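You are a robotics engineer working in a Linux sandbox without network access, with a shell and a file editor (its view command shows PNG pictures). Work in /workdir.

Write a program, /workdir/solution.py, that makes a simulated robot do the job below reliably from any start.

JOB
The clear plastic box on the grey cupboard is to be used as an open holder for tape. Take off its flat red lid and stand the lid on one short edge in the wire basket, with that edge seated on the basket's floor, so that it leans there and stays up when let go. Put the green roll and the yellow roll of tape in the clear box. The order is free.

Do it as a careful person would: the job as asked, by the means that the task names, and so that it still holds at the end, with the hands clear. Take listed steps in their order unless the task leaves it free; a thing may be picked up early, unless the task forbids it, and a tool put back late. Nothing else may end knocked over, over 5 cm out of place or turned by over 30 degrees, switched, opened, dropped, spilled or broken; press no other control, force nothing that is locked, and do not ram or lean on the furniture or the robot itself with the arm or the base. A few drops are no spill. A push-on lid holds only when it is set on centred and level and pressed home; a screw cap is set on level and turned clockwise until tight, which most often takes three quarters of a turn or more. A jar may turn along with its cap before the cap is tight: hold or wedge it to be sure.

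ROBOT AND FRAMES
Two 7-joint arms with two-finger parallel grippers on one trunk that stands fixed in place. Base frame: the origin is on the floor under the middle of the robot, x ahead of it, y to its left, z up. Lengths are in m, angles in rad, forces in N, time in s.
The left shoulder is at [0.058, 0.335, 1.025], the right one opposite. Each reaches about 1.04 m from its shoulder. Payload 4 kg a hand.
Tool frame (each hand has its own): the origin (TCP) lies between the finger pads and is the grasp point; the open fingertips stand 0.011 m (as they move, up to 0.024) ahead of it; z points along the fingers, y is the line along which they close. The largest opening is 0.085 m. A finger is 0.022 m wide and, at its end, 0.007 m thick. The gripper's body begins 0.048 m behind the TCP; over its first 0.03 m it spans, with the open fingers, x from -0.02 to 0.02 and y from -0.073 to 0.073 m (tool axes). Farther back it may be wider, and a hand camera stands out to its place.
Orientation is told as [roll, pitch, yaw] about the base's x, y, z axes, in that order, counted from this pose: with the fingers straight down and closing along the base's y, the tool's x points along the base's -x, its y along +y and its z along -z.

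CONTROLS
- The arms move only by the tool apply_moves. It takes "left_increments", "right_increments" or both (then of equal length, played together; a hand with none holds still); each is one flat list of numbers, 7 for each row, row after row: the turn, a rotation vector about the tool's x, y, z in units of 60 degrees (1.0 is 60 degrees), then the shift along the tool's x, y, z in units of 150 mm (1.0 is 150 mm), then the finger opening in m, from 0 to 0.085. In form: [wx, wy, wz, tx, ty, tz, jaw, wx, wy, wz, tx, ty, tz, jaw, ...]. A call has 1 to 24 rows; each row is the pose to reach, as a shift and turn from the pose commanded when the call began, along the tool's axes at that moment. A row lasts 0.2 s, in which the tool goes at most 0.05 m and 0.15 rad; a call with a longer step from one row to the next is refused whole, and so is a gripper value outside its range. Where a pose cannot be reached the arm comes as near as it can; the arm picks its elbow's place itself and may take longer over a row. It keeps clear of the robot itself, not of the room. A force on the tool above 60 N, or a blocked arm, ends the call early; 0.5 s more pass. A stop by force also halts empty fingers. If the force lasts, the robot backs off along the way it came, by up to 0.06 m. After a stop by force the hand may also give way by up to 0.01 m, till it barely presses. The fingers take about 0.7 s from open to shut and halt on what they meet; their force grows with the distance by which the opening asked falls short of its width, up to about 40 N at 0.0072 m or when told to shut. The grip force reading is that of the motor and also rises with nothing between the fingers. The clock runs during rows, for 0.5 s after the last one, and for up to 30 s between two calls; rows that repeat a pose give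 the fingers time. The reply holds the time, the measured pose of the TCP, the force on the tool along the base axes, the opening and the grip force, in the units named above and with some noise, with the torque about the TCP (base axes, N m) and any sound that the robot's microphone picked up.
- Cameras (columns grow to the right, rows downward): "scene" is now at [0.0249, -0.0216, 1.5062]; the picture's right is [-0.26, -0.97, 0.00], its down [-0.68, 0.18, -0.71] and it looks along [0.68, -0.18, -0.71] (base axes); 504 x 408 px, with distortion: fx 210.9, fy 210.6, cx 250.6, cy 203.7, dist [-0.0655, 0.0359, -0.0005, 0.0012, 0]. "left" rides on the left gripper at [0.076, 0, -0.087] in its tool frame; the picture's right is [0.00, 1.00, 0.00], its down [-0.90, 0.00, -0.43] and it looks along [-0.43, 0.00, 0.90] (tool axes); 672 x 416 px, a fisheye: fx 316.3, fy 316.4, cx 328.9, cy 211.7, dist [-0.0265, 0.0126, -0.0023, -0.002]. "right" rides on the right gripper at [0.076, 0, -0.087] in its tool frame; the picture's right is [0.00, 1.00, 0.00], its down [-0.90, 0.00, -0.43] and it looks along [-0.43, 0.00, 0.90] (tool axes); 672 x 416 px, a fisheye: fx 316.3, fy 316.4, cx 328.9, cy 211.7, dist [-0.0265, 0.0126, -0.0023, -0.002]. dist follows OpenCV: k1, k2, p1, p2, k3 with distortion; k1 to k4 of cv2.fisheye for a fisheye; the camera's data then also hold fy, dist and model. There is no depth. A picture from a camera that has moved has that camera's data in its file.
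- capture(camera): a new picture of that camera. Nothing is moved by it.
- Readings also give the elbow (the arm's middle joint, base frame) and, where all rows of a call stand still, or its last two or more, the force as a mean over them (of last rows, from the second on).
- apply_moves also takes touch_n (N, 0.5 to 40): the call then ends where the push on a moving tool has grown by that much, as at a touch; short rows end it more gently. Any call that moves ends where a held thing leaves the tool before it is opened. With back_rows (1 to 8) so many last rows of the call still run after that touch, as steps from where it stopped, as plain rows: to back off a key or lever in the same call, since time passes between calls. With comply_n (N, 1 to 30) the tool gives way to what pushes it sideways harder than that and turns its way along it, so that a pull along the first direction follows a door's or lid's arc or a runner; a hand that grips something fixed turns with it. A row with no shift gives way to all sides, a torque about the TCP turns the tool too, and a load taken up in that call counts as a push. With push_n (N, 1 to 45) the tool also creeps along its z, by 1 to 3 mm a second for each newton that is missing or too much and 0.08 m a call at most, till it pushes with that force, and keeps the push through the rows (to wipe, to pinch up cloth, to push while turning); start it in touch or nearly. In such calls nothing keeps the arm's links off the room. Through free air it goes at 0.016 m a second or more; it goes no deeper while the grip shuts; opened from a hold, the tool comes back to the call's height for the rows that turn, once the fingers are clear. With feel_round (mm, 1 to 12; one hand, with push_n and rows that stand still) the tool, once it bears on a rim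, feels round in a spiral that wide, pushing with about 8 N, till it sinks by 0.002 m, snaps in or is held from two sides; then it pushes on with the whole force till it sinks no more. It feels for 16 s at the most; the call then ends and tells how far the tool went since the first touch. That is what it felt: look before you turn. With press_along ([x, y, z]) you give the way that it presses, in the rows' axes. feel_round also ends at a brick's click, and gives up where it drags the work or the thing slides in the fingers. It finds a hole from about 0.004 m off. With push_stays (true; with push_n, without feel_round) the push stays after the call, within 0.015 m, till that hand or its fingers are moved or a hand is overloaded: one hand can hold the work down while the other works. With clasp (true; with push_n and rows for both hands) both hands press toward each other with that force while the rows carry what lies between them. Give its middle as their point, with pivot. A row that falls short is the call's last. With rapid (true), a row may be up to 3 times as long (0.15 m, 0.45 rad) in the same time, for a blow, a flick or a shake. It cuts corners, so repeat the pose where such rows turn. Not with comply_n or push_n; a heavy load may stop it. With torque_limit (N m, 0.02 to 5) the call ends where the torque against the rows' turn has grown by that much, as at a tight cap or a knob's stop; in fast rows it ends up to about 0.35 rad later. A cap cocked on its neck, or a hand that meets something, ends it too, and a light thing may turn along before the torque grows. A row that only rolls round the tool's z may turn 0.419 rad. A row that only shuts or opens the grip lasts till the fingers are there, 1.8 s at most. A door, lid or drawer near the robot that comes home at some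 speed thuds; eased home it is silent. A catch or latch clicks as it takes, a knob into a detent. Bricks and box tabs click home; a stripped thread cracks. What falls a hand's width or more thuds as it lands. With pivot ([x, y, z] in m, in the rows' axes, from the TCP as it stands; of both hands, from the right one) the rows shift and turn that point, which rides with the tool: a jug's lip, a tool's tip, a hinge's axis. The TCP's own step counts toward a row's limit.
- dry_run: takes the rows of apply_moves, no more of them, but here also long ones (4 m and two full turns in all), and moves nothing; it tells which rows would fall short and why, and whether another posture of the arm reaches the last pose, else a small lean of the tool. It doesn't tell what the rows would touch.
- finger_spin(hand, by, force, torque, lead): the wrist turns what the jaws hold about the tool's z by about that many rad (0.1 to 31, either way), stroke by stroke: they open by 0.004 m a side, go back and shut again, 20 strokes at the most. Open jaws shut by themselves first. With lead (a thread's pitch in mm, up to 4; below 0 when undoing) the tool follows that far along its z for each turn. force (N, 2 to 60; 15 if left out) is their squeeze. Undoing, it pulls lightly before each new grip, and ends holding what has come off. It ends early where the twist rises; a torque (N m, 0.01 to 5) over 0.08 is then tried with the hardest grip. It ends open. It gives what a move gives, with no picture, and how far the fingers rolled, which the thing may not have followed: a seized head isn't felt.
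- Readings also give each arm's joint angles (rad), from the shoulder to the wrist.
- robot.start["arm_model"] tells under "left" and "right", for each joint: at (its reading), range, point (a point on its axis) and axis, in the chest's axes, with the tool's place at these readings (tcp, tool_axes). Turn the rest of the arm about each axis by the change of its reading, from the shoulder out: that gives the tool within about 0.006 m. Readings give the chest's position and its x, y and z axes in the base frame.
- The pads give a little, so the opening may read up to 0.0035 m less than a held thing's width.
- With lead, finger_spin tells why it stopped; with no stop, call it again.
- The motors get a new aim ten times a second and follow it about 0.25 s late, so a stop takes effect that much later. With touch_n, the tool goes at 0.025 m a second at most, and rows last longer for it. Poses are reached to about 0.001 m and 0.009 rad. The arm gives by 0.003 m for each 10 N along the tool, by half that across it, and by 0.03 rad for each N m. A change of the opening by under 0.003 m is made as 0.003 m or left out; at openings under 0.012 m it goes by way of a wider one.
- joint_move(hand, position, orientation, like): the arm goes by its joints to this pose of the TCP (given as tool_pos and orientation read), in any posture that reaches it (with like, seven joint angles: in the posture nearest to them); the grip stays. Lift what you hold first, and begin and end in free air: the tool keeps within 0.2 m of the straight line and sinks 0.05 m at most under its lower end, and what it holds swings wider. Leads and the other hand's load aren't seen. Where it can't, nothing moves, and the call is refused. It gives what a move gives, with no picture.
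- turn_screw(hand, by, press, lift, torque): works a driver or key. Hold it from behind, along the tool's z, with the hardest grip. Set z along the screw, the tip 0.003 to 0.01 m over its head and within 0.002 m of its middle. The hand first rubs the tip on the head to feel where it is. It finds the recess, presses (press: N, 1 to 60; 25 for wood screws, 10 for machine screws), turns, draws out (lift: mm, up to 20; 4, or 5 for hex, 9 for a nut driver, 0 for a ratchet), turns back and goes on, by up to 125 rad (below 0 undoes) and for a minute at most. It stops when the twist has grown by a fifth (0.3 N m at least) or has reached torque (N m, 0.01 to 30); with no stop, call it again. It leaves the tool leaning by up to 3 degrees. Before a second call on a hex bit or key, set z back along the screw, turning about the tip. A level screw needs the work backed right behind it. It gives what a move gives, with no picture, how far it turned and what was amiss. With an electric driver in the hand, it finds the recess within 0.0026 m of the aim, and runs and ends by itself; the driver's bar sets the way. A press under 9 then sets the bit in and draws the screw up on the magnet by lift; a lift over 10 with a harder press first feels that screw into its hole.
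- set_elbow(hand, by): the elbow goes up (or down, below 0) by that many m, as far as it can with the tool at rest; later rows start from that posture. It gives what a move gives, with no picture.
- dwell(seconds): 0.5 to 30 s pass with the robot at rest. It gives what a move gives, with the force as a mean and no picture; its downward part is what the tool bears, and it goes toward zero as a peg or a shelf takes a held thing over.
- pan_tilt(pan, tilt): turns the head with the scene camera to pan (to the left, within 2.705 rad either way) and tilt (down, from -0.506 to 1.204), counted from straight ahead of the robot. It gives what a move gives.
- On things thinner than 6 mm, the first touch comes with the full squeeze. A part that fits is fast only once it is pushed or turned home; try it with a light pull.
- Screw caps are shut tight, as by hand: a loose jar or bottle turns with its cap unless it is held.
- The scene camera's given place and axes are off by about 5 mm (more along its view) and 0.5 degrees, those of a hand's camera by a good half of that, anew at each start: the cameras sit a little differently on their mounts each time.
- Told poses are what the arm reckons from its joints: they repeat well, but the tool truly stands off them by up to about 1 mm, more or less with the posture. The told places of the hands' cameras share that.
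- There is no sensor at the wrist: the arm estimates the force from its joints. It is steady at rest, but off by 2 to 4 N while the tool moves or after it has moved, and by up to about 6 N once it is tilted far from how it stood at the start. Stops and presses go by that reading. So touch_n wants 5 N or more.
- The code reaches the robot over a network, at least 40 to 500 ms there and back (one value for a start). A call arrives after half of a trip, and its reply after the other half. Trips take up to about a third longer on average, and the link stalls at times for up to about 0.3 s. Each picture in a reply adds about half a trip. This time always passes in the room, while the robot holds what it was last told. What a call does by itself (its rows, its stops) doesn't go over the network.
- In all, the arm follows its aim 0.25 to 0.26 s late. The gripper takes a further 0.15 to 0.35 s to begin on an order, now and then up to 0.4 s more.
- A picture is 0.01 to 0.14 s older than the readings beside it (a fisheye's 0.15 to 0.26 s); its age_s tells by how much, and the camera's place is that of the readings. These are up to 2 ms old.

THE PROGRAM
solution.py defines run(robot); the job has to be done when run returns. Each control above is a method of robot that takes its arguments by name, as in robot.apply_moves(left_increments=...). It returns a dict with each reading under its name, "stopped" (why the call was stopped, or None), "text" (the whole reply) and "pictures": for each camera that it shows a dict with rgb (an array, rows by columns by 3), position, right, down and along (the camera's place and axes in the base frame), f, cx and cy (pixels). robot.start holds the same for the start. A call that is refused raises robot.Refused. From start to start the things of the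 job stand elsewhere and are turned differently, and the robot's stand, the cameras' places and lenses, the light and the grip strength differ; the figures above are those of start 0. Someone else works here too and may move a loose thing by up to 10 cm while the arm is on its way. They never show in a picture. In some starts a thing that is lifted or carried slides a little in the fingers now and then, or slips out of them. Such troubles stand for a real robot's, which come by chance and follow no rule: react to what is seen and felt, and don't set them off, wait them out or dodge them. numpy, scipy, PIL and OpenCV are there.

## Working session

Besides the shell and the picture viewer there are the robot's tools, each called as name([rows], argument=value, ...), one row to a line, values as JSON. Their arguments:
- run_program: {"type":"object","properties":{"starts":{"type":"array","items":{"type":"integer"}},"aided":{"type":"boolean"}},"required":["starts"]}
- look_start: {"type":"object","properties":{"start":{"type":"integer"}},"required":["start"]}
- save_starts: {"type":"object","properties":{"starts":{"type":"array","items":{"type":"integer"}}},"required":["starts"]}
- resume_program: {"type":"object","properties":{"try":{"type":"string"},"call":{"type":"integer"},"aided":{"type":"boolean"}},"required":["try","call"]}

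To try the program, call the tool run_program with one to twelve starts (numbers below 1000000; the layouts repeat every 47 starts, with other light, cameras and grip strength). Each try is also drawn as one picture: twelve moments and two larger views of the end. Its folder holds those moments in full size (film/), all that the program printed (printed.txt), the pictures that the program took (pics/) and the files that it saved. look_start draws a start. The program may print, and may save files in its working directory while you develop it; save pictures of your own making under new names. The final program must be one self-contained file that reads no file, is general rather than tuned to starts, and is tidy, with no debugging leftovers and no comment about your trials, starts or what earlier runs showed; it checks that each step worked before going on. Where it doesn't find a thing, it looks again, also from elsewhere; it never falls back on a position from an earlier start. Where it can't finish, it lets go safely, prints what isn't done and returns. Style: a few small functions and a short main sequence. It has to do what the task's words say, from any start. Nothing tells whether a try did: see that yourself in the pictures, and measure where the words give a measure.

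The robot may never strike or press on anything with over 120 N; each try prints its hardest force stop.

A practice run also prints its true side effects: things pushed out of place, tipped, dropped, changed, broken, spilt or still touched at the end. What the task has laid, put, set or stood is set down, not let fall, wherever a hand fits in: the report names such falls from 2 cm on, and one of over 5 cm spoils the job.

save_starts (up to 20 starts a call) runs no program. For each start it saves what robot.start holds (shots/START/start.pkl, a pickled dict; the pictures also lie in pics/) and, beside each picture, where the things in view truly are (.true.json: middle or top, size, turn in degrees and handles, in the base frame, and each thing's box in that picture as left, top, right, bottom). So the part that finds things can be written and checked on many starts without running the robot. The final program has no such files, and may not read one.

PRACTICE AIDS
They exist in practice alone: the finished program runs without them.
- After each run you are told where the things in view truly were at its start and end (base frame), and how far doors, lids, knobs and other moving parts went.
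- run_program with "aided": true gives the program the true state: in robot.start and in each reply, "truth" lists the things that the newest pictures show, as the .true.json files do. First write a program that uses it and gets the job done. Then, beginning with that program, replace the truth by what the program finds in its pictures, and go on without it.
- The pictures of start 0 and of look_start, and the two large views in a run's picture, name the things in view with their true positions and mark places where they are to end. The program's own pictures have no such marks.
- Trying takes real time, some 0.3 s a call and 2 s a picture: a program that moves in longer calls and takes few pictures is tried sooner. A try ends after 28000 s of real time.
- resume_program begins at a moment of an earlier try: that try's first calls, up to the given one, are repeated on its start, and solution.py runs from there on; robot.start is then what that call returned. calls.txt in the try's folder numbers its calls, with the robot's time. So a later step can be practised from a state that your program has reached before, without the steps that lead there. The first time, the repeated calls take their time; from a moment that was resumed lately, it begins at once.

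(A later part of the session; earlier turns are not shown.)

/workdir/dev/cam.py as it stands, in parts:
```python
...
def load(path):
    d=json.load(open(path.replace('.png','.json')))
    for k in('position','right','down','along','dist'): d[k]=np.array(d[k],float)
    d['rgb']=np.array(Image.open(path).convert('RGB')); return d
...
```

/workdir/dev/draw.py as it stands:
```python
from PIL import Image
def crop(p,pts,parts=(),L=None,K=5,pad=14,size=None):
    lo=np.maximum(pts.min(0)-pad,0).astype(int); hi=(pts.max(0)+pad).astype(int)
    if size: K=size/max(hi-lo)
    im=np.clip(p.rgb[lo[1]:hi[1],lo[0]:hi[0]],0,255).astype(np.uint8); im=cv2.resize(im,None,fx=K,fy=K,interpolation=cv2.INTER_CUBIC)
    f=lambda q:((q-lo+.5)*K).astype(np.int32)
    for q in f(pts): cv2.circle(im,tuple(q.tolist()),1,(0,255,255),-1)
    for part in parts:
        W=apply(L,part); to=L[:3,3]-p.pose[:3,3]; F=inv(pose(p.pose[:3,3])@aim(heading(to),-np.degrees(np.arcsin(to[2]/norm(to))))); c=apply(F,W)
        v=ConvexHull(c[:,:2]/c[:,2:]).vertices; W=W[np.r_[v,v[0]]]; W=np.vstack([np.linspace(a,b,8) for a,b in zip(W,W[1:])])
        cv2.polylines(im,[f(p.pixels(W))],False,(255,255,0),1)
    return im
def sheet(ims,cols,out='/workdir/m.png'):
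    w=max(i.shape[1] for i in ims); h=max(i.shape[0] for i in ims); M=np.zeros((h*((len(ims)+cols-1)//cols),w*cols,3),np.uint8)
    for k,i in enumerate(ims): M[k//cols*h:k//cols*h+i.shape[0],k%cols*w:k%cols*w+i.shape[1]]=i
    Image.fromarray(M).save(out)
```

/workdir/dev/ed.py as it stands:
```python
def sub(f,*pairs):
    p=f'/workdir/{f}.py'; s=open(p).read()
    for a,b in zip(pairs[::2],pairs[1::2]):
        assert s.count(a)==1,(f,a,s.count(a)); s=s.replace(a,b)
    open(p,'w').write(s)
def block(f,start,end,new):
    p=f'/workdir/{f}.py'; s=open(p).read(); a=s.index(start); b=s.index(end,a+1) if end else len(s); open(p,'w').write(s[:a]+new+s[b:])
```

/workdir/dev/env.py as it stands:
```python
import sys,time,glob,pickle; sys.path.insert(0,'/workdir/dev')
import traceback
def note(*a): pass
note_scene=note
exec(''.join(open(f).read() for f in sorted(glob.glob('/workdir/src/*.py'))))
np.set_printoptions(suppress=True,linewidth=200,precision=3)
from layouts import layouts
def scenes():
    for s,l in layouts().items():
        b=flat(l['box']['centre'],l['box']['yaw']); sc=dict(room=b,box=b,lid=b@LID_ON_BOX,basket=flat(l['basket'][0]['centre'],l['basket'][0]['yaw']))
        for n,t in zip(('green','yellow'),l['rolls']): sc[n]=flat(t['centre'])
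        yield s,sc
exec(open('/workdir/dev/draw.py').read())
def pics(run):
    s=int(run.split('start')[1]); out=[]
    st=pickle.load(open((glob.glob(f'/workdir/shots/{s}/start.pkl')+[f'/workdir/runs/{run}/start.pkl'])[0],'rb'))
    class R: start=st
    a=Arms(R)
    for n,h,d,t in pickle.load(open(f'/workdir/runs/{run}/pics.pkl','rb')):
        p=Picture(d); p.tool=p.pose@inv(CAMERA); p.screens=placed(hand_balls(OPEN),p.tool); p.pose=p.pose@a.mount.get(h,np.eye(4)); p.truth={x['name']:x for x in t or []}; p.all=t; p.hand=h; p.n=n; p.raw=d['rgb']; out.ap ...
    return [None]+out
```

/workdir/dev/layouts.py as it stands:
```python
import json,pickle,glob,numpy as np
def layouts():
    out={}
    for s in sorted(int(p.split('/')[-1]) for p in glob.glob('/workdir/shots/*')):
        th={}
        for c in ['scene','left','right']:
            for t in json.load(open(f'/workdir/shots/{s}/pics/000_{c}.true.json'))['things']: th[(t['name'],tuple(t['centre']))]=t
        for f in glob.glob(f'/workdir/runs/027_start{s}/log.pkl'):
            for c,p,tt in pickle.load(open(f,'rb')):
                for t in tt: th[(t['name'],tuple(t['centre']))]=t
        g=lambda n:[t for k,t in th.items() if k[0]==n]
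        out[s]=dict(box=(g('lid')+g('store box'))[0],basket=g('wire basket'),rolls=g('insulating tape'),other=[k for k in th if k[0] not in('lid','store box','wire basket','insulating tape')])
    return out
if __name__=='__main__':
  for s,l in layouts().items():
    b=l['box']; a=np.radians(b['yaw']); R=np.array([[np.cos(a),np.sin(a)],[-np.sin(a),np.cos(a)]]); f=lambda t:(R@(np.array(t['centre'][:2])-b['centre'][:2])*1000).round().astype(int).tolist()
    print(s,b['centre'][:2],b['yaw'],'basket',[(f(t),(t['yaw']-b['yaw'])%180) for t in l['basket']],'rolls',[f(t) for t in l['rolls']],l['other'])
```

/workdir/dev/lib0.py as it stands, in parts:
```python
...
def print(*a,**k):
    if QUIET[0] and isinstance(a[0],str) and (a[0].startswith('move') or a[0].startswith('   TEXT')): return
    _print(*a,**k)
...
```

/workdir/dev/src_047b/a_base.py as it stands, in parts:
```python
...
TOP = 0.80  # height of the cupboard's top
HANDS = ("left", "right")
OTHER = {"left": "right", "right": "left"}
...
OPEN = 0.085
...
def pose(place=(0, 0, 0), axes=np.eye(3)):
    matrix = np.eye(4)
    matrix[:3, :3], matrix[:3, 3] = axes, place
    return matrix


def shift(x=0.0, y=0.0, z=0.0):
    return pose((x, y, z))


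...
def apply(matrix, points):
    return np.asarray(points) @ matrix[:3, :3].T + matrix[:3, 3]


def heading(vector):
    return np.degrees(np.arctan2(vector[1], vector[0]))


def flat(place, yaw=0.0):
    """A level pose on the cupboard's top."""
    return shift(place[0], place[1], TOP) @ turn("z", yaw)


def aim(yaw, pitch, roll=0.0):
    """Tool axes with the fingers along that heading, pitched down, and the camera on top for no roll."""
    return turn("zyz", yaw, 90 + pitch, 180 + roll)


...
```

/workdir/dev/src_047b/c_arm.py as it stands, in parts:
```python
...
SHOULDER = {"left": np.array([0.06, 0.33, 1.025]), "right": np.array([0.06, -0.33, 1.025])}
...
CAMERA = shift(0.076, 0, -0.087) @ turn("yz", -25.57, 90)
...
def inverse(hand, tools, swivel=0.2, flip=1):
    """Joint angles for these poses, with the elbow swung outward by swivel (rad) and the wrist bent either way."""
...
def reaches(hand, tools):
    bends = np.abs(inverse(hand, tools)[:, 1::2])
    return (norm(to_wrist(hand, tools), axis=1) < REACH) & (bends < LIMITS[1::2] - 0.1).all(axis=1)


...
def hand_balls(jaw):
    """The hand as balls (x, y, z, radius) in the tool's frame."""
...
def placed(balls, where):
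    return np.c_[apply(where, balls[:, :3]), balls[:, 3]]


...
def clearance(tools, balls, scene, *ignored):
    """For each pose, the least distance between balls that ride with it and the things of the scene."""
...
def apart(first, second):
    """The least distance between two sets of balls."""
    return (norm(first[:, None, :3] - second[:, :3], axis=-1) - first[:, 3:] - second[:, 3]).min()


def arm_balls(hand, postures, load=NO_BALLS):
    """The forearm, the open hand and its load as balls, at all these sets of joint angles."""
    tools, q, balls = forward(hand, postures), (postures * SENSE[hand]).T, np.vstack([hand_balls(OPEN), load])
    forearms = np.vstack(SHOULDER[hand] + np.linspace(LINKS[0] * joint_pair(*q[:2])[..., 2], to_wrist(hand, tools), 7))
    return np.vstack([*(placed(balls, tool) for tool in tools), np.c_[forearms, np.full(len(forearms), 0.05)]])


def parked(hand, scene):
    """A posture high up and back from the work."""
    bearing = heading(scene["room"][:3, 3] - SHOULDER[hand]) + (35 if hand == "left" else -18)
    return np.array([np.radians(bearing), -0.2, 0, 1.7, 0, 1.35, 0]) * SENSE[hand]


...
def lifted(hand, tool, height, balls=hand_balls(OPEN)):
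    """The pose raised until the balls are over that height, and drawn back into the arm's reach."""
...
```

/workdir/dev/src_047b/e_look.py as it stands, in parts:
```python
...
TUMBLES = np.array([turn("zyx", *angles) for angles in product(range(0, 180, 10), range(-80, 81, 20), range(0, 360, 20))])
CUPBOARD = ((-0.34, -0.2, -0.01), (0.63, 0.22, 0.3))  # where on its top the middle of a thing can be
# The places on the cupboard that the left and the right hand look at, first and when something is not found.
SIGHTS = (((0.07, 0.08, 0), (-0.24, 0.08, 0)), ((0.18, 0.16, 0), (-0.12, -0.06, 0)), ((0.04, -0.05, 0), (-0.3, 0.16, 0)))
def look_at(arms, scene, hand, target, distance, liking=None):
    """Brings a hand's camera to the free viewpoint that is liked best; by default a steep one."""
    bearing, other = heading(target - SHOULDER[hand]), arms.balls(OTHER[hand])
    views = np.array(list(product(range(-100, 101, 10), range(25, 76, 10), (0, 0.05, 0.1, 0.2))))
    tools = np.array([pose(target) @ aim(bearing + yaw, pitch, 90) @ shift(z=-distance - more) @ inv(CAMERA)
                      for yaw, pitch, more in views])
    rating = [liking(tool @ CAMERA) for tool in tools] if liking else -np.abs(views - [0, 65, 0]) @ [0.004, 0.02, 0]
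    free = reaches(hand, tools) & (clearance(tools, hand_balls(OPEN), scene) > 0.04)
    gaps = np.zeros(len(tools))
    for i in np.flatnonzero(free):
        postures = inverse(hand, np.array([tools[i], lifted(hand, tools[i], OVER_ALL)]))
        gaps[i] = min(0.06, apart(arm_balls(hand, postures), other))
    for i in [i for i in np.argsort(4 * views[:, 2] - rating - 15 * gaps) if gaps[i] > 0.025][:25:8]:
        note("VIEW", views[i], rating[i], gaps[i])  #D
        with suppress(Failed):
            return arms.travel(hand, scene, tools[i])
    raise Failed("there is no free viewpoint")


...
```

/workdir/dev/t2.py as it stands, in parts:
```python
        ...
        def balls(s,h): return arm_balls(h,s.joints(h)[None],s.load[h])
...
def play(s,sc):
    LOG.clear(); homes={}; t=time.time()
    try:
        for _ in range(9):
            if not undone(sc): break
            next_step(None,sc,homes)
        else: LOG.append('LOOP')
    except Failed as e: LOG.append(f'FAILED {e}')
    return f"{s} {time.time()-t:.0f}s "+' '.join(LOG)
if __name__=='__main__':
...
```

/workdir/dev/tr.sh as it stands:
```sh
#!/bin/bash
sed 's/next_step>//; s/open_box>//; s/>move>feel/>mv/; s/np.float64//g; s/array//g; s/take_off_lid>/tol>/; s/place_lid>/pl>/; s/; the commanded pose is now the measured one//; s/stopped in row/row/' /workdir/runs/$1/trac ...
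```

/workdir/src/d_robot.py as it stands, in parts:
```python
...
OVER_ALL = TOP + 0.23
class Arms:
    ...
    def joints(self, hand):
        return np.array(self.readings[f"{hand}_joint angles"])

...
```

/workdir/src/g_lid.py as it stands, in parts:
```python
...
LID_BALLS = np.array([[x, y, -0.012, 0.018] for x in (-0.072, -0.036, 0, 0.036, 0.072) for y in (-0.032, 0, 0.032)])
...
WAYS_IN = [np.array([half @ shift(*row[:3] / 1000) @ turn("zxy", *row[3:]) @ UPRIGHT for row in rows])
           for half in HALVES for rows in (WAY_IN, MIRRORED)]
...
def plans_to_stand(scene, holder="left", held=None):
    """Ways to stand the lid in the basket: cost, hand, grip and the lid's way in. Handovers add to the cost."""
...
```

View /workdir/runs/048_start1/film.png

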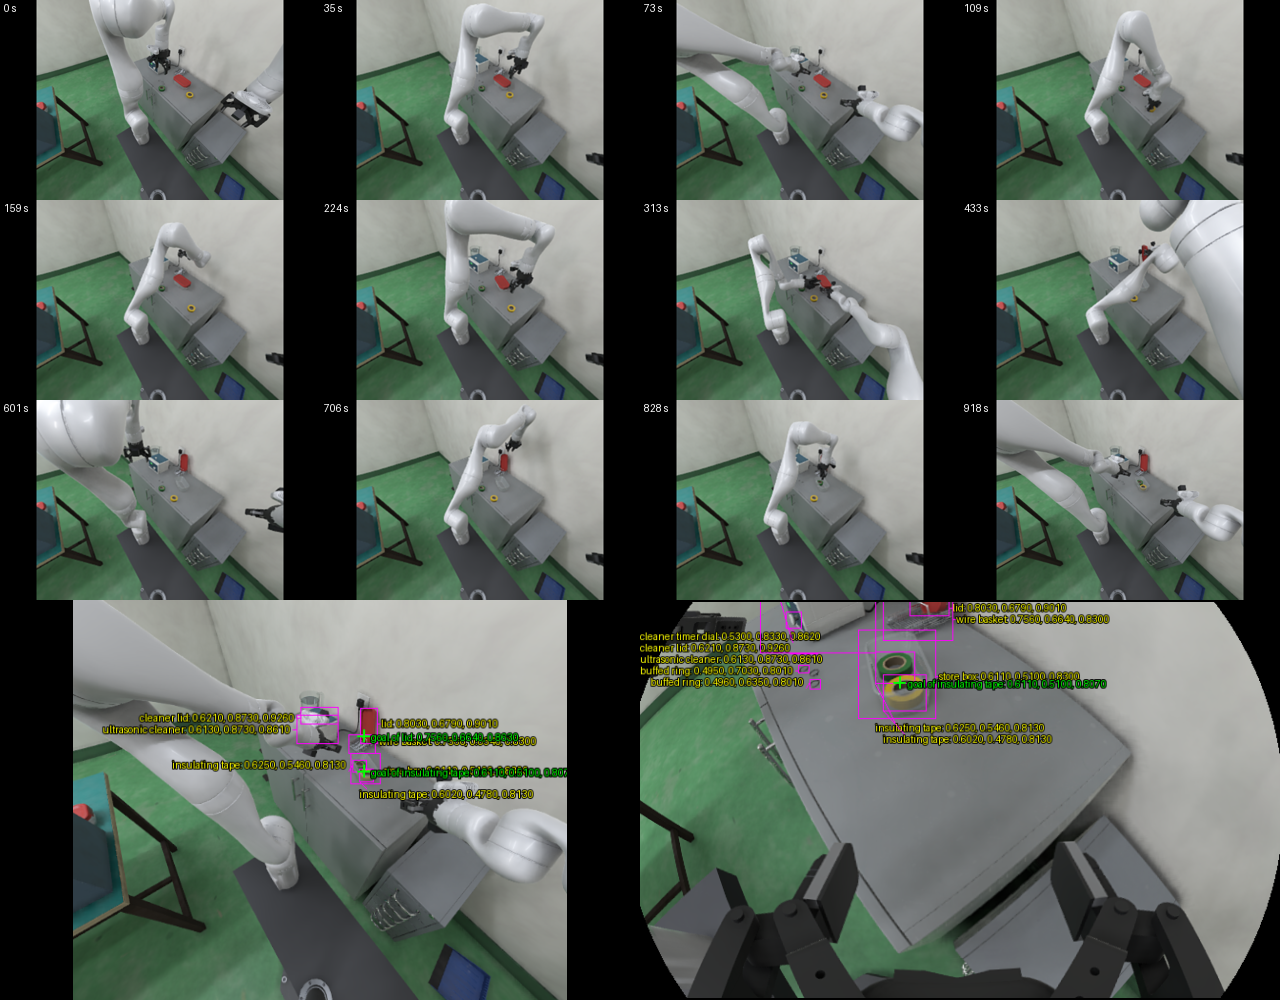

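```bash
cd /workdir && cat > dev/t15.py <<'E'
exec(open('/workdir/dev/env.py').read())
for s,sc in scenes():
    if str(s) not in sys.argv: continue
    if s==1: sc['box']=flat([0.611,0.51],70); sc['yellow']=flat([0.48,0.3])
    del sc['lid']
    print('start',s,'room',sc['room'][:3,3],heading(sc['room'][:,0]),'basket',(inv(sc['room'])@sc['basket'])[:3,3])
    for cost,hand,grip,way in sorted(plans_to_stand(sc),key=lambda p:p[0]):
        lids=sc['basket']@way; load=placed(LID_BALLS,inv(grip)); t=lifted(hand,lids[0]@grip,TOP+0.105,load)
        other=arm_balls(hand,inverse(hand,np.array([t,lids[-1]@grip])),load); v=OTHER[hand]; target=lids[-1,:3,3]
        bearing=heading(target-SHOULDER[v]); views=np.array(list(product(range(-100,101,5),range(15,76,10),(0,0.05,0.1,0.2,0.3,0.4))))
        tools=np.array([pose(target)@aim(bearing+y,p,90)@shift(z=-0.3-m)@inv(CAMERA) for y,p,m in views])
        free=reaches(v,tools)&(clearance(tools,hand_balls(OPEN),{**sc,'lid':t@inv(grip)})>0.04)
        out=[]
        for i in np.flatnonzero(free):
            g=apart(arm_balls(v,inverse(v,np.array([tools[i],lifted(v,tools[i],OVER_ALL)]))),other); view=tools[i]@CAMERA
            def clear(p):
                ray=p-view[:3,3]; b=arm_balls(hand,inverse(hand,t[None])); return (norm(np.cross(b[:,:3]-view[:3,3],ray/norm(ray)),axis=1)-b[:,3]).min()
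            if g>0.04: out.append((views[i][2],-g,f"{views[i]} g{g:.3f} c{clear(apply(sc['basket'],[0,0,.03])):.3f} f{abs(view[:3,2]@lids[-1,:3,2]):.2f}"))
        print(f"{cost:.2f} {hand} way{[k for k,w in enumerate(WAYS_IN) if w is way]} z{t[:3,2]} camup{t[2,0]:.1f} lid{apply(inv(sc['room']),target)} n{len(out)}")
        for o in sorted(out)[:5]: print('      ',o[2])
E
python dev/t15.py 1 16 22
```

```text
start 1 room [0.623 0.523 0.8  ] 89.99999999999999 basket [ 0.142 -0.134  0.   ]
-1.67 left way[0] z[ 0.267  0.907 -0.326] camup0.9 lid[ 0.133 -0.098  0.099] n71
       [-30.   25.    0.2] g0.077 c0.129 f0.59
       [-30.   35.    0.2] g0.060 c0.079 f0.56
       [-30.   15.    0.2] g0.060 c0.163 f0.61
       [-25.   25.    0.2] g0.050 c0.126 f0.53
       [-35.   25.    0.3] g0.138 c0.136 f0.65
-1.61 left way[0] z[ 0.2    0.806 -0.557] camup0.8 lid[ 0.133 -0.098  0.099] n85
       [-25.   25.    0.1] g0.046 c0.126 f0.53
       [-25.   35.    0.1] g0.043 c0.036 f0.50
       [-30.   25.    0.2] g0.088 c0.145 f0.59
       [-30.   15.    0.2] g0.078 c0.173 f0.61
       [-25.   25.    0.2] g0.066 c0.137 f0.53
-1.61 left way[2] z[ 0.343  0.921 -0.186] camup1.0 lid[ 0.151 -0.17   0.099] n45
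       [25.  15.   0.3] g0.088 c0.108 f0.30
       [20.  15.   0.3] g0.079 c0.099 f0.21
       [15.  15.   0.3] g0.068 c0.095 f0.13
       [25.  25.   0.3] g0.066 c0.047 f0.30
       [-30.   25.    0.3] g0.061 c0.120 f0.51
-1.58 left way[2] z[ 0.347  0.833 -0.432] camup0.9 lid[ 0.151 -0.17   0.099] n63
       [25.  25.   0.2] g0.045 c0.116 f0.30
       [25.  15.   0.2] g0.043 c0.155 f0.30
       [25.  15.   0.3] g0.128 c0.160 f0.30
       [25.  25.   0.3] g0.120 c0.121 f0.30
       [20.  15.   0.3] g0.120 c0.158 f0.21
-1.54 left way[0] z[ 0.316  0.946 -0.073] camup1.0 lid[ 0.133 -0.098  0.099] n60
       [-30.   25.    0.2] g0.054 c0.114 f0.59
       [-30.   15.    0.2] g0.044 c0.147 f0.61
       [-30.   35.    0.2] g0.040 c0.079 f0.56
       [-35.   25.    0.3] g0.123 c0.121 f0.65
       [-35.   15.    0.3] g0.116 c0.153 f0.67
-1.44 left way[2] z[ 0.327  0.688 -0.648] camup0.8 lid[ 0.151 -0.17   0.099] n83
       [25.  15.   0.2] g0.100 c0.193 f0.30
       [25.  25.   0.2] g0.097 c0.153 f0.30
       [20.  15.   0.2] g0.083 c0.191 f0.21
       [20.  25.   0.2] g0.081 c0.151 f0.22
       [25.  35.   0.2] g0.073 c0.110 f0.30
-1.11 left way[2] z[ 0.285  0.496 -0.82 ] camup0.6 lid[ 0.151 -0.17   0.099] n118
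       [20.  25.   0.1] g0.090 c0.181 f0.22
       [15.  25.   0.1] g0.082 c0.179 f0.15
       [10.  25.   0.1] g0.078 c0.178 f0.07
       [ 0.  25.   0.1] g0.076 c0.175 f0.09
       [ 5.  25.   0.1] g0.075 c0.177 f0.01
-0.79 left way[0] z[ 0.2    0.806 -0.557] camup-0.8 lid[ 0.133 -0.098  0.099] n85
       [-25.   25.    0.1] g0.046 c0.126 f0.53
       [-25.   35.    0.1] g0.043 c0.036 f0.50
       [-30.   25.    0.2] g0.088 c0.145 f0.59
       [-30.   15.    0.2] g0.078 c0.173 f0.61
       [-25.   25.    0.2] g0.066 c0.137 f0.53
-0.69 left way[2] z[ 0.327  0.688 -0.648] camup-0.8 lid[ 0.151 -0.17   0.099] n83
       [25.  15.   0.2] g0.100 c0.148 f0.30
       [25.  25.   0.2] g0.097 c0.108 f0.30
       [20.  15.   0.2] g0.083 c0.146 f0.21
       [20.  25.   0.2] g0.081 c0.106 f0.22
       [25.  35.   0.2] g0.073 c0.067 f0.30
-0.69 left way[2] z[ 0.347  0.833 -0.432] camup-0.9 lid[ 0.151 -0.17   0.099] n63
       [25.  25.   0.2] g0.045 c0.074 f0.30
       [25.  15.   0.2] g0.043 c0.111 f0.30
       [25.  15.   0.3] g0.128 c0.115 f0.30
       [25.  25.   0.3] g0.120 c0.079 f0.30
       [20.  15.   0.3] g0.120 c0.115 f0.21
-0.63 left way[2] z[ 0.343  0.921 -0.186] camup-1.0 lid[ 0.151 -0.17   0.099] n45
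       [25.  15.   0.3] g0.088 c0.083 f0.30
       [20.  15.   0.3] g0.079 c0.083 f0.21
       [15.  15.   0.3] g0.068 c0.085 f0.13
       [25.  25.   0.3] g0.066 c0.046 f0.30
       [-30.   25.    0.3] g0.061 c0.120 f0.51
-0.55 left way[2] z[ 0.285  0.496 -0.82 ] camup-0.6 lid[ 0.151 -0.17   0.099] n118
       [20.  25.   0.1] g0.073 c0.136 f0.22
       [15.  25.   0.1] g0.072 c0.134 f0.15
       [10.  25.   0.1] g0.070 c0.134 f0.07
       [15.  15.   0.1] g0.069 c0.176 f0.13
       [ 5.  25.   0.1] g0.065 c0.135 f0.01
-0.48 left way[0] z[ 0.267  0.907 -0.326] camup-0.9 lid[ 0.133 -0.098  0.099] n71
       [-30.   25.    0.2] g0.077 c0.126 f0.59
       [-30.   35.    0.2] g0.060 c0.079 f0.56
       [-30.   15.    0.2] g0.060 c0.146 f0.61
       [-25.   25.    0.2] g0.050 c0.113 f0.53
       [-35.   25.    0.3] g0.138 c0.136 f0.65
start 16 room [0.66  0.537 0.8  ] 86.0 basket [ 0.132 -0.14   0.   ]
-1.69 left way[3] z[ 0.931 -0.313 -0.186] camup1.0 lid[ 0.157 -0.168  0.099] n125
       [10.  25.   0.1] g0.154 c0.144 f0.81
       [ 5.  25.   0.1] g0.144 c0.139 f0.79
       [-5.  15.   0.1] g0.139 c0.159 f0.79
       [ 5.  35.   0.1] g0.137 c0.110 f0.69
       [ 0.  25.   0.1] g0.135 c0.135 f0.76
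-1.67 left way[1] z[ 0.873 -0.363 -0.326] camup0.9 lid[ 0.108 -0.113  0.099] n198
       [ 5. 25.  0.] g0.090 c0.148 f0.90
       [ 0. 25.  0.] g0.083 c0.145 f0.87
       [-5. 25.  0.] g0.077 c0.141 f0.84
       [20.   25.    0.05] g0.158 c0.164 f0.95
       [15.   25.    0.05] g0.150 c0.159 f0.94
-1.67 left way[1] z[ 0.934 -0.35  -0.073] camup1.0 lid[ 0.108 -0.113  0.099] n198
       [ 5. 25.  0.] g0.088 c0.144 f0.90
       [ 0. 25.  0.] g0.080 c0.139 f0.87
       [-5. 25.  0.] g0.072 c0.132 f0.84
       [20.   25.    0.05] g0.157 c0.159 f0.95
       [15.   25.    0.05] g0.149 c0.155 f0.94
-1.65 left way[3] z[ 0.865 -0.255 -0.432] camup0.9 lid[ 0.157 -0.168  0.099] n125
       [10.  25.   0.1] g0.149 c0.154 f0.81
       [ 5.  25.   0.1] g0.141 c0.150 f0.79
       [-5.  15.   0.1] g0.135 c0.173 f0.79
       [ 0.  25.   0.1] g0.133 c0.146 f0.76
       [ 5.  35.   0.1] g0.127 c0.119 f0.69
-1.63 left way[1] z[ 0.931 -0.313  0.186] camup1.0 lid[ 0.108 -0.113  0.099] n198
       [ 5. 25.  0.] g0.086 c0.133 f0.90
       [ 0. 25.  0.] g0.079 c0.125 f0.87
       [-5. 25.  0.] g0.069 c0.118 f0.84
       [20.   25.    0.05] g0.157 c0.155 f0.95
       [15.   25.    0.05] g0.148 c0.151 f0.94
-1.61 left way[1] z[ 0.752 -0.352 -0.557] camup0.8 lid[ 0.108 -0.113  0.099] n198
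       [ 5. 25.  0.] g0.095 c0.153 f0.90
       [ 0. 25.  0.] g0.089 c0.149 f0.87
       [-5. 25.  0.] g0.083 c0.146 f0.84
       [20.   25.    0.05] g0.160 c0.168 f0.95
       [15.   25.    0.05] g0.152 c0.163 f0.94
-1.55 left way[3] z[ 0.741 -0.179 -0.648] camup0.8 lid[ 0.157 -0.168  0.099] n124
       [10.  25.   0.1] g0.148 c0.158 f0.81
       [ 5.  25.   0.1] g0.142 c0.157 f0.79
       [ 0.  25.   0.1] g0.133 c0.156 f0.76
       [-5.  15.   0.1] g0.131 c0.181 f0.79
       [ 5.  35.   0.1] g0.123 c0.126 f0.69
-0.80 left way[3] z[ 0.741 -0.179 -0.648] camup-0.8 lid[ 0.157 -0.168  0.099] n124
       [10.  25.   0.1] g0.148 c0.158 f0.81
       [ 5.  25.   0.1] g0.142 c0.157 f0.79
       [ 0.  25.   0.1] g0.136 c0.156 f0.76
       [-5.  15.   0.1] g0.131 c0.181 f0.79
       [ 5.  35.   0.1] g0.123 c0.126 f0.69
-0.79 left way[1] z[ 0.752 -0.352 -0.557] camup-0.8 lid[ 0.108 -0.113  0.099] n198
       [ 5. 25.  0.] g0.095 c0.153 f0.90
       [ 0. 25.  0.] g0.089 c0.149 f0.87
       [-5. 25.  0.] g0.083 c0.146 f0.84
       [20.   25.    0.05] g0.160 c0.168 f0.95
       [15.   25.    0.05] g0.152 c0.163 f0.94
-0.75 left way[3] z[ 0.865 -0.255 -0.432] camup-0.9 lid[ 0.157 -0.168  0.099] n125
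       [10.  25.   0.1] g0.149 c0.154 f0.81
       [-5.  15.   0.1] g0.145 c0.173 f0.79
       [ 5.  25.   0.1] g0.141 c0.150 f0.79
       [ 0.  25.   0.1] g0.133 c0.146 f0.76
       [-10.   15.    0.1] g0.129 c0.171 f0.75
-0.68 left way[1] z[ 0.934 -0.35  -0.073] camup-1.0 lid[ 0.108 -0.113  0.099] n198
       [ 5. 25.  0.] g0.088 c0.144 f0.90
       [ 0. 25.  0.] g0.080 c0.139 f0.87
       [-5. 25.  0.] g0.072 c0.132 f0.84
       [20.   25.    0.05] g0.157 c0.159 f0.95
       [15.   25.    0.05] g0.149 c0.155 f0.94
-0.61 left way[1] z[ 0.873 -0.363 -0.326] camup-0.9 lid[ 0.108 -0.113  0.099] n198
       [ 5. 25.  0.] g0.090 c0.148 f0.90
       [ 0. 25.  0.] g0.083 c0.145 f0.87
       [-5. 25.  0.] g0.077 c0.141 f0.84
       [20.   25.    0.05] g0.158 c0.164 f0.95
       [15.   25.    0.05] g0.150 c0.159 f0.94
0.06 left way[1] z[ 0.931 -0.313  0.186] camup-1.0 lid[ 0.108 -0.113  0.099] n198
       [ 5. 25.  0.] g0.086 c0.133 f0.90
       [ 0. 25.  0.] g0.079 c0.125 f0.87
       [-5. 25.  0.] g0.069 c0.118 f0.84
       [20.   25.    0.05] g0.157 c0.154 f0.95
       [15.   25.    0.05] g0.148 c0.149 f0.94
start 22 room [0.802 0.086 0.8  ] 49.00000000000001 basket [0.15  0.032 0.   ]
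-1.69 left way[3] z[ 0.942 -0.28  -0.186] camup1.0 lid[0.186 0.026 0.099] n220
       [30. 35.  0.] g0.055 c0.107 f0.71
       [35. 45.  0.] g0.051 c0.087 f0.60
       [25. 35.  0.] g0.048 c0.101 f0.68
       [30. 45.  0.] g0.043 c0.080 f0.58
       [30.   25.    0.05] g0.109 c0.139 f0.81
-1.65 left way[3] z[ 0.874 -0.224 -0.432] camup0.9 lid[0.186 0.026 0.099] n199
       [30. 35.  0.] g0.050 c0.114 f0.71
       [35. 45.  0.] g0.048 c0.090 f0.60
       [25. 35.  0.] g0.041 c0.108 f0.68
       [30. 45.  0.] g0.041 c0.084 f0.58
       [30.   25.    0.05] g0.105 c0.149 f0.81
-1.61 left way[1] z[ 0.764 -0.325 -0.557] camup0.8 lid[0.113 0.038 0.099] n307
       [35. 25.  0.] g0.107 c0.159 f0.94
       [30. 25.  0.] g0.100 c0.155 f0.92
       [25. 25.  0.] g0.093 c0.151 f0.89
       [35. 35.  0.] g0.093 c0.134 f0.87
       [20. 25.  0.] g0.087 c0.148 f0.86
-1.58 left way[3] z[ 0.746 -0.153 -0.648] camup0.8 lid[0.186 0.026 0.099] n199
       [30. 35.  0.] g0.050 c0.119 f0.71
       [25. 35.  0.] g0.043 c0.114 f0.68
       [30.   25.    0.05] g0.107 c0.154 f0.81
       [25.   25.    0.05] g0.099 c0.153 f0.78
       [20.   25.    0.05] g0.089 c0.151 f0.75
-1.49 left way[1] z[ 0.885 -0.333 -0.326] camup0.9 lid[0.113 0.038 0.099] n301
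       [35. 25.  0.] g0.104 c0.155 f0.94
       [30. 25.  0.] g0.096 c0.151 f0.92
       [35. 35.  0.] g0.093 c0.131 f0.87
       [25. 25.  0.] g0.088 c0.147 f0.89
       [30. 35.  0.] g0.085 c0.126 f0.85
-1.38 left way[1] z[ 0.946 -0.317 -0.073] camup1.0 lid[0.113 0.038 0.099] n300
       [35. 25.  0.] g0.102 c0.151 f0.94
       [35. 35.  0.] g0.094 c0.127 f0.87
       [30. 25.  0.] g0.093 c0.147 f0.92
       [35. 45.  0.] g0.087 c0.102 f0.78
       [30. 35.  0.] g0.086 c0.122 f0.85
-1.34 left way[3] z[ 0.568 -0.071 -0.82 ] camup0.6 lid[0.186 0.026 0.099] n221
       [30. 35.  0.] g0.055 c0.122 f0.71
       [25. 35.  0.] g0.054 c0.120 f0.68
       [20. 35.  0.] g0.049 c0.117 f0.66
       [30.   25.    0.05] g0.114 c0.157 f0.81
       [25.   25.    0.05] g0.104 c0.156 f0.78
-0.92 left way[1] z[ 0.942 -0.28   0.186] camup1.0 lid[0.113 0.038 0.099] n309
       [35. 25.  0.] g0.100 c0.145 f0.94
       [35. 35.  0.] g0.095 c0.123 f0.87
       [30. 25.  0.] g0.092 c0.138 f0.92
       [30. 35.  0.] g0.087 c0.116 f0.85
       [35. 45.  0.] g0.087 c0.098 f0.78
-0.82 left way[3] z[ 0.746 -0.153 -0.648] camup-0.8 lid[0.186 0.026 0.099] n203
       [30. 35.  0.] g0.050 c0.119 f0.71
       [25. 35.  0.] g0.043 c0.114 f0.68
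       [30.   25.    0.05] g0.107 c0.154 f0.81
       [25.   25.    0.05] g0.100 c0.153 f0.78
       [20.   25.    0.05] g0.095 c0.151 f0.75
-0.79 left way[1] z[ 0.764 -0.325 -0.557] camup-0.8 lid[0.113 0.038 0.099] n308
       [35. 25.  0.] g0.107 c0.159 f0.94
       [30. 25.  0.] g0.100 c0.155 f0.92
       [25. 25.  0.] g0.093 c0.151 f0.89
       [35. 35.  0.] g0.093 c0.134 f0.87
       [20. 25.  0.] g0.087 c0.148 f0.86
-0.78 left way[3] z[ 0.568 -0.071 -0.82 ] camup-0.6 lid[0.186 0.026 0.099] n210
       [30. 35.  0.] g0.055 c0.122 f0.71
       [25. 35.  0.] g0.054 c0.120 f0.68
       [20. 35.  0.] g0.049 c0.117 f0.66
       [30.   25.    0.05] g0.114 c0.157 f0.81
       [25.   25.    0.05] g0.104 c0.156 f0.78
-0.75 left way[3] z[ 0.874 -0.224 -0.432] camup-0.9 lid[0.186 0.026 0.099] n209
       [30. 35.  0.] g0.050 c0.114 f0.71
       [35. 45.  0.] g0.048 c0.090 f0.60
       [25. 35.  0.] g0.041 c0.108 f0.68
       [10. 25.  0.] g0.041 c0.128 f0.67
       [30. 45.  0.] g0.041 c0.084 f0.58
-0.71 left way[3] z[ 0.942 -0.28  -0.186] camup-1.0 lid[0.186 0.026 0.099] n226
       [30. 35.  0.] g0.055 c0.107 f0.71
       [35. 45.  0.] g0.051 c0.087 f0.60
       [25. 35.  0.] g0.048 c0.101 f0.68
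       [30. 45.  0.] g0.043 c0.080 f0.58
       [30.   25.    0.05] g0.109 c0.139 f0.81
-0.55 left way[1] z[ 0.885 -0.333 -0.326] camup-0.9 lid[0.113 0.038 0.099] n299
       [35. 25.  0.] g0.104 c0.155 f0.94
       [30. 25.  0.] g0.096 c0.151 f0.92
       [35. 35.  0.] g0.093 c0.131 f0.87
       [25. 25.  0.] g0.088 c0.147 f0.89
       [30. 35.  0.] g0.085 c0.126 f0.85
-0.39 left way[1] z[ 0.946 -0.317 -0.073] camup-1.0 lid[0.113 0.038 0.099] n305
       [35. 25.  0.] g0.102 c0.151 f0.94
       [35. 35.  0.] g0.094 c0.127 f0.87
       [30. 25.  0.] g0.093 c0.147 f0.92
       [35. 45.  0.] g0.087 c0.102 f0.78
       [30. 35.  0.] g0.086 c0.122 f0.85
0.81 left way[1] z[ 0.942 -0.28   0.186] camup-1.0 lid[0.113 0.038 0.099] n317
       [35. 25.  0.] g0.100 c0.145 f0.94
       [35. 35.  0.] g0.095 c0.123 f0.87
       [30. 25.  0.] g0.092 c0.138 f0.92
       [30. 35.  0.] g0.087 c0.116 f0.85
       [35. 45.  0.] g0.087 c0.098 f0.78
```

```bash
cd /workdir && python - <<'E'
exec(open('dev/ed.py').read())
sub('src/e_look','''    """Brings a hand's camera to the free viewpoint that is liked best; by default a steep one."""
    bearing, other = heading(target - SHOULDER[hand]), arms.balls(OTHER[hand])
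    views = np.array(list(product(range(-100, 101, 10), range(25, 76, 10), (0, 0.05, 0.1, 0.2))))
''','''    """Brings a hand's camera to the best liked viewpoint, by default a steep one, at which the arms do not cross."""
    bearing, other = heading(target - SHOULDER[hand]), arms.balls(OTHER[hand]) * FROM_ABOVE
    views = np.array(list(product(range(-95, 96, 5), range(25, 76, 10), (0, 0.05, 0.1, 0.2, 0.3, 0.45))))
''','''apart(arm_balls(hand, postures), other))
''','''apart(arm_balls(hand, postures) * FROM_ABOVE, other))
''','''gaps[i] > 0.025][:25:8]''','''gaps[i] > 0.02][:46:15]''',
'''CUPBOARD = (''','''FROM_ABOVE = np.array([1, 1, 0, 1])
CUPBOARD = (''')
E
time python dev/t2.py | sed 's/ store.*//; s/ ho\[[^]]*\]//g; s/ tip[^ ]*//; s/ ASIDE[^ ]*//' | paste - - 
```

```text
0 1s V[-35.  25.   0.]2.39/0.060 stand/r	1 5s SHOVE:box/l/18/-21 V[30.  25.   0.3]1.92/0.055 stand/l
2 2s V[-40.  45.   0.]2.51/0.060 stand/r	3 1s V[-40.   25.    0.1]2.22/0.052 stand/r
4 4s V[35. 35.  0.]2.49/0.060 stand/l	5 2s V[-35.  35.   0.]2.64/0.060 stand/r
6 2s V[-55.    35.     0.05]2.45/0.060 stand/r	7 2s V[-50.  35.   0.]2.59/0.060 stand/r
8 4s V[25. 35.  0.]2.65/0.060 stand/l	9 1s V[-65.    35.     0.05]2.46/0.060 stand/r
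10 4s V[35. 35.  0.]2.49/0.060 stand/l	11 2s V[-55.    25.     0.05]2.34/0.060 stand/r
12 2s V[-50.  25.   0.]2.52/0.060 stand/r	13 2s V[-55.  35.   0.]2.62/0.060 stand/r
14 4s V[35. 35.  0.]2.49/0.060 stand/l	15 4s V[-5. 35.  0.]2.51/0.060 stand/l
16 5s SHOVE:box/l/0/-21 V[ 5.  35.   0.1]2.46/0.060 stand/l	17 2s V[-40.   35.    0.2]2.23/0.060 stand/r
18 2s V[-50.   35.    0.1]2.33/0.053 stand/r	19 4s V[35. 35.  0.]2.58/0.060 stand/l
20 2s V[15. 35.  0.]2.51/0.060 stand/r	21 1s V[-40.    35.     0.05]2.49/0.060 stand/r
22 6s SHOVE:box/r/35/21 V[30. 35.  0.]2.48/0.060 stand/l	23 2s V[-40.  25.   0.]2.39/0.060 stand/r
24 2s V[-55.  35.   0.]2.58/0.060 stand/r	25 2s V[-50.  35.   0.]2.57/0.060 stand/r
26 4s V[25. 35.  0.]2.60/0.060 stand/l	27 2s V[-25.  45.   0.]2.51/0.060 stand/r
28 2s V[-20.  35.   0.]2.51/0.060 stand/r	29 2s V[-40.  25.   0.]2.43/0.060 stand/r
30 4s V[35. 35.  0.]2.58/0.060 stand/l	31 2s V[-45.  25.   0.]2.46/0.060 stand/r
32 1s V[-30.  25.   0.]2.48/0.060 stand/r	33 2s V[-50.  45.   0.]2.51/0.060 stand/r
real	1m28.588s
user	1m27.344s
sys	0m1.351s
```

```bash
cd /workdir && cat > dev/t16.py <<'E'
exec(open('/workdir/dev/env.py').read())
class A:
    def __init__(s,q): s.q=q
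    def balls(s,h): return arm_balls(h,s.q[h][None])
    def travel(s,h,sc,t): s.q[h]=inverse(h,t[None])[0]
L=[]
def note(*a):
    if a[0]=='VIEW': L.append(f'{a[1][0]:.0f}/{a[1][1]:.0f}/{a[1][2]}/{a[3]:.2f}'.replace('0/65/0.0/0.06','ok'))
for s,sc in scenes():
    st=pickle.load(open(f'/workdir/shots/{s}/start.pkl','rb')); L.clear(); t=time.time()
    for q in ({h:np.array(st[h+'_joint angles']) for h in HANDS},{h:parked(h,sc) for h in HANDS}):
        a=A(q)
        for hand,sight in zip(HANDS[::-1],SIGHTS[0][::-1]):
            try: look_at(a,sc,hand,apply(sc['room'],sight),0.38)
            except Failed: L.append('FAIL')
    for sights in SIGHTS[1:]:
        L.append('|')
        for hand,sight in zip(HANDS[::-1],sights[::-1]):
            try: look_at(a,sc,hand,apply(sc['room'],sight),0.38)
            except Failed: L.append('FAIL')
    print(s,f'{time.time()-t:.0f}s',*L)
E
python dev/t16.py
```

```text
0 2s ok ok ok ok | ok ok | -2ok ok
1 2s ok 1ok ok 1ok | ok -15/65/0.0/0.06 | ok ok
2 2s 2ok ok 2ok ok | ok ok | 25/65/0.0/0.06 ok
3 2s -15/65/0.0/0.06 ok -15/65/0.0/0.06 ok | ok ok | 25/65/0.0/0.06 ok
4 2s ok ok ok ok | ok ok | 2ok ok
5 2s 15/65/0.0/0.06 ok -15/65/0.0/0.06 ok | ok ok | 25/65/0.0/0.06 ok
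6 2s 15/65/0.0/0.06 ok -15/65/0.0/0.06 ok | ok ok | 25/65/0.0/0.06 ok
7 2s -2ok ok -2ok ok | ok ok | 25/65/0.0/0.06 ok
8 2s ok ok ok ok | ok ok | -15/65/0.0/0.06 ok
9 2s 15/65/0.0/0.06 ok 15/65/0.0/0.06 ok | ok ok | -25/65/0.0/0.06 ok
10 2s ok ok ok ok | ok ok | -15/65/0.0/0.06 ok
11 2s 15/65/0.0/0.06 ok 15/65/0.0/0.06 ok | ok ok | 25/65/0.0/0.06 ok
12 2s ok ok ok ok | ok ok | 2ok ok
13 2s 2ok ok 2ok ok | ok ok | -3ok ok
14 2s -1ok ok -1ok ok | ok ok | 25/65/0.0/0.06 ok
15 2s 5/65/0.0/0.06 ok -5/65/0.0/0.06 ok | ok ok | -25/65/0.0/0.06 ok
16 2s ok ok ok ok | ok ok | ok ok
17 2s 25/65/0.0/0.06 ok -25/65/0.0/0.06 ok | ok ok | -3ok ok
18 2s ok ok ok ok | ok ok | -2ok ok
19 2s ok ok ok ok | ok ok | -2ok ok
20 2s -15/65/0.0/0.06 ok -15/65/0.0/0.06 ok | ok ok | -25/65/0.0/0.06 ok
21 2s 15/65/0.0/0.06 ok 15/65/0.0/0.06 ok | ok ok | -25/65/0.0/0.06 ok
22 2s ok ok ok ok | ok ok | -2ok ok
23 2s 2ok ok -2ok ok | ok ok | 3ok ok
24 2s 2ok ok -2ok ok | ok ok | 3ok ok
25 2s 15/65/0.0/0.06 ok 15/65/0.0/0.06 ok | ok ok | 25/65/0.0/0.06 ok
26 2s 15/65/0.0/0.06 ok 15/65/0.0/0.06 ok | ok ok | -25/65/0.0/0.06 ok
27 2s ok ok ok ok | ok ok | -2ok ok
28 2s 1ok ok -1ok ok | ok ok | 25/65/0.0/0.06 ok
29 2s 2ok ok 2ok ok | ok ok | 3ok ok
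30 2s 1ok ok -1ok ok | ok ok | -25/65/0.0/0.06 ok
31 2s ok ok ok ok | ok ok | -2ok ok
32 2s ok ok ok ok | ok ok | -2ok ok
33 2s 15/65/0.0/0.06 ok -15/65/0.0/0.06 ok | ok ok | -25/65/0.0/0.06 ok
```

```bash
cd /workdir && dev/tr.sh 048_start19 170 | grep -A26 -m1 'EV touch' ; echo; dev/tr.sh 048_start21 170 | grep -A40 -m1 'sight_basket' | grep -v '# fit follow' | head -50
```

```text
# EV touch6.0
101 t188.3 tol>touch_box>mv left p[0.7833,-0.0047,0.8807] F[0.5,-0.9,-6.3] w0.0295 g0.1
102 t189.5 tol>peel_off>mv left p[0.7915,-0.0137,0.8811] F[1.2,1.5,-6.0] w0.0295 g0.1
103 t191.1 tol>peel_off>grip left p[0.7917,-0.0134,0.8814] F[0.6,1.3,-5.3] w0.0168 g39.1
104 t193.8 tol>peel_off>feel left p[0.794,-0.0155,0.9039] F[0.9,2.5,-16.0] w0.0168 g40.1 X{'heard': 'pop'}
     = store box [0.852, -0.043, 0.849] y41.0 t12 [0.808, 0.889]
     = lid [0.857, -0.049, 0.885] y41.0 t16 [0.863, 0.907]
# PEEL 0 0.028 True -9.955 0.017
105 t196.4 tol>peel_off>feel left p[0.7928,-0.0152,0.8944] F[-1.0,2.7,6.0] w0.0168 g39.7
     = store box [0.85, -0.042, 0.837] y41.0 t11 [0.798, 0.875]
     = lid [0.856, -0.049, 0.877] y41.0 t15 [0.856, 0.898]
106 t199.4 tol>peel_off>grip left p[0.7932,-0.0152,0.8972] F[0.5,2.5,-5.7] w0.0295 g0.0
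     = lid [0.86, -0.054, 0.87] y42.0 t22 [0.844, 0.897]
107 t200.9 tol>peel_off>mv left p[0.791,-0.0123,0.8813] F[1.3,3.1,-5.1] w0.0295 g0.1
108 t202.5 tol>peel_off>grip left p[0.7905,-0.0123,0.8809] F[1.5,2.4,-5.0] w0.0 g32.2
109 t204.1 tol>box_tipped>draw_back>grip left p[0.7905,-0.0123,0.8808] F[1.6,2.4,-5.1] w0.03 g0.0
110 t207.0 tol>box_tipped>draw_back>feel left p[0.7531,0.0309,0.8941] F[1.7,1.3,-5.5] w0.03 g0.0
111 t208.6 tol>box_tipped>feel right p[0.7996,-0.0632,0.8258] F[-0.5,1.2,0.0] w0.0775 g39.8
     = store box [0.838, -0.027, 0.835] y43.0 t1 [0.803, 0.866]
     = lid [0.844, -0.034, 0.87] y43.0 t10 [0.853, 0.887]
112 t209.6 tol>box_tipped>feel right p[0.7995,-0.0629,0.8226] F[-0.6,1.2,1.1] w0.0775 g39.8
     = store box [0.838, -0.027, 0.832] y42.0 t1 [0.8, 0.863]
     = lid [0.844, -0.034, 0.867] y43.0 t10 [0.849, 0.884]
113 t210.9 tol>box_tipped>grip right p[0.7994,-0.0629,0.8226] F[-0.5,1.5,1.9] w0.0852 g0.0
     = store box [0.838, -0.028, 0.83] y42.0 t0 [0.8, 0.861]
     = lid [0.844, -0.034, 0.865] y43.0 t10 [0.848, 0.882]
114 t213.7 tol>box_tipped>mv right p[0.7605,-0.0991,0.9005] F[-1.9,3.0,1.5] w0.0852 g0.0

77 t155.4 pl>sight_basket>carry>mv right p[0.628,-0.1402,1.0939] F[1.8,-0.7,2.8] w0.0163 g43.8
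     = lid [0.687, -0.097, 1.092] y-3.0 t2 [1.082, 1.103]
78 tNone pl>sight_basket>carry>can_go right every row is in reach
79 t160.7 pl>sight_basket>carry>mv right p[0.9244,-0.1,1.0457] F[2.8,0.0,2.4] w0.0163 g44.6
     = lid [0.98, -0.103, 0.999] y-34.0 t83 [0.907, 1.091]
# VIEW [-40.  35.   0.] 2.49 0.05
80 t164.1 pl>sight_basket>look_at>travel>swing left p[0.7011,0.1671,1.1581] F[-1.7,-0.2,-1.7] w0.0851 g0.1
81 t167.2 pl>sight_basket>look_at>travel>swing left p[0.9052,0.0451,1.072] F[-3.8,-2.7,-1.9] w0.0851 g0.1
82 t168.8 pl>sight_basket>look_at>travel>mv left p[0.9097,0.0458,0.9822] F[-1.3,-0.9,0.0] w0.0851 g0.1
84 tNone pl>sight_basket>picture left PIC11
86 tNone pl>sight_basket>picture right PIC12
# gauge [-0.4 -2.   0.2  0.   0.3 -1. ]
# fit sight_basket 2.298 (([ 0.9975, -0.0788,  0.8   ]), (71.0), ([0., 0., 1.]))
87 t177.3 pl>stand_lid>mv right p[0.9217,-0.1004,1.0022] F[2.4,-1.8,0.9] w0.0163 g43.8
     = lid [0.978, -0.103, 0.956] y-31.0 t83 [0.864, 1.049]
89 tNone pl>stand_lid>both_pictures>picture left PIC13
91 tNone pl>stand_lid>both_pictures>picture right PIC14
# gauge [0.6 0.4 0.1 0.3 0.  0.2]
92 t184.9 pl>stand_lid>feel right p[0.9196,-0.1037,0.9565] F[3.7,-1.0,3.1] w0.0163 g43.5
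     = lid [0.972, -0.102, 0.906] y-41.0 t83 [0.816, 0.995]
     = wire basket [0.994, -0.08, 0.83] y-111.0 t0 [0.8, 0.86]
93 t189.2 pl>stand_lid>feel right p[0.9217,-0.1087,0.9506] F[1.9,-0.5,1.8] w0.0163 g43.5 STOP row 18 (right hand): the force on the tool changed by as much as was asked; 
     = lid [0.974, -0.103, 0.9] y-35.0 t83 [0.81, 0.99]
     = wire basket [0.989, -0.078, 0.83] y-108.0 t0 [0.8, 0.86]
95 tNone pl>stand_lid>both_pictures>picture left PIC15
     = lid [0.974, -0.103, 0.9] y-37.0 t84 [0.811, 0.989]
97 tNone pl>stand_lid>both_pictures>picture right PIC16
# gauge [-4.7  3.9 -0.4  1.1  0.  -4.9]
# INBASKET felt [  37.5  -13.1   23.8 -120.8    7.4  -10.8]
# INBASKET seen [  43.2   -4.7   17.5 -121.9    7.5   -5.8]
98 t195.5 pl>stand_lid>feel right p[0.9221,-0.1014,1.0038] F[1.7,-0.8,1.3] w0.0163 g43.5
     = lid [0.975, -0.102, 0.953] y-42.0 t84 [0.863, 1.043]
99 t197.2 pl>rest>rise>mv left p[0.9058,0.0454,1.0715] F[-3.0,-2.4,-2.0] w0.0851 g0.1
100 t200.4 pl>rest>swing left p[0.6982,0.159,1.1535] F[-3.2,-3.1,-3.6] w0.0851 g0.0
101 t203.6 pl>rest>swing left p[0.3757,0.3755,1.1633] F[-2.5,-0.5,-2.3] w0.0851 g0.2
102 t205.7 pl>sight_basket>carry>mv right p[0.9232,-0.1026,1.1753] F[3.4,-1.0,0.8] w0.0163 g43.7
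     = lid [0.976, -0.102, 1.124] y-42.0 t84 [1.035, 1.214]
103 tNone pl>sight_basket>carry>can_go right every row is in reach
```

```bash
cd /workdir && ls -t dev | tr '\n' ' '; echo; ls runs | sed 's/_start.*//' | uniq -c | awk '{printf "%s:%s ",$2,$1}'; echo; dev/tr.sh 048_start21 170 | grep -A12 -m1 'EV touch'
```

```text
t16.py t15.py src_047b t14.py t13.py x6.py t12.py t2.py src_044 t11.py sum.py x5.py t10.py t9.py src_040 t8.py t7.py x4.py wrap.py v1.py tr.sh t6.py ed.py env.py cases.sh x3.py mounts.py ways.py paths2.py t5.py t4.py x2.py x1.py build.sh t3.py t1.py e31.py layouts.py t_bk.py t_pad.py t_model.py draw.py t_cal.py data.py e30.py grid2.py e22.py path.py srch2.py srch.py dyn.py e21.py e20.py fit2.py e19.py lib0.py e18.py e17.py e16.py e15.py e14.py e13.py e12.py e11.py e10.py pr.sh e9.py e8.py e7.py fit.py e6.py e5.py e4.py e3.py cam.py e2.py mont.py e1.py 
003:1 004:1 005:1 006:1 007:1 008:1 009:1 010:1 011:1 012:1 013:1 014:1 015:1 016:1 017:1 018:1 019:1 020:1 021:1 022:1 023:1 024:1 025:1 026:1 027:12 028:1 029:3 030:2 031:3 032:1 033:1 034:1 035:1 036:1 037:1 038:6 039:3 040:10 041:6 042:8 043:5 044:3 045:4 046:4 047:8 048:8 
# EV touch7.9
36 t71.8 tol>touch_box>mv left p[0.7449,-0.0209,0.8777] F[-1.7,-1.0,-2.9] w0.03 g0.1
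37 t73.3 tol>peel_off>mv left p[0.7532,-0.0305,0.8763] F[-2.4,-3.4,-2.7] w0.03 g0.0
38 t75.1 tol>peel_off>grip left p[0.7543,-0.0312,0.8805] F[-2.0,-1.7,1.2] w0.0167 g43.3
39 t78.1 tol>peel_off>feel left p[0.7564,-0.0328,0.8985] F[-1.2,-1.0,-13.7] w0.0167 g44.0 X{'heard': 'pop'}
     = store box [0.815, -0.06, 0.848] y41.0 t13 [0.807, 0.889]
     = lid [0.819, -0.066, 0.882] y41.0 t14 [0.861, 0.903]
# PEEL 0 0.028 True -10.483 0.017
40 t80.8 tol>peel_off>feel left p[0.7544,-0.0314,0.8865] F[-5.8,0.4,6.1] w0.0167 g43.6
     = store box [0.813, -0.06, 0.837] y41.0 t12 [0.798, 0.876]
     = lid [0.817, -0.065, 0.871] y41.0 t13 [0.852, 0.891]
41 t83.0 tol>peel_off>grip left p[0.7546,-0.0314,0.8861] F[-3.9,-1.4,-1.7] w0.0304 g0.1
     = lid [0.817, -0.065, 0.867] y42.0 t12 [0.848, 0.886]
```

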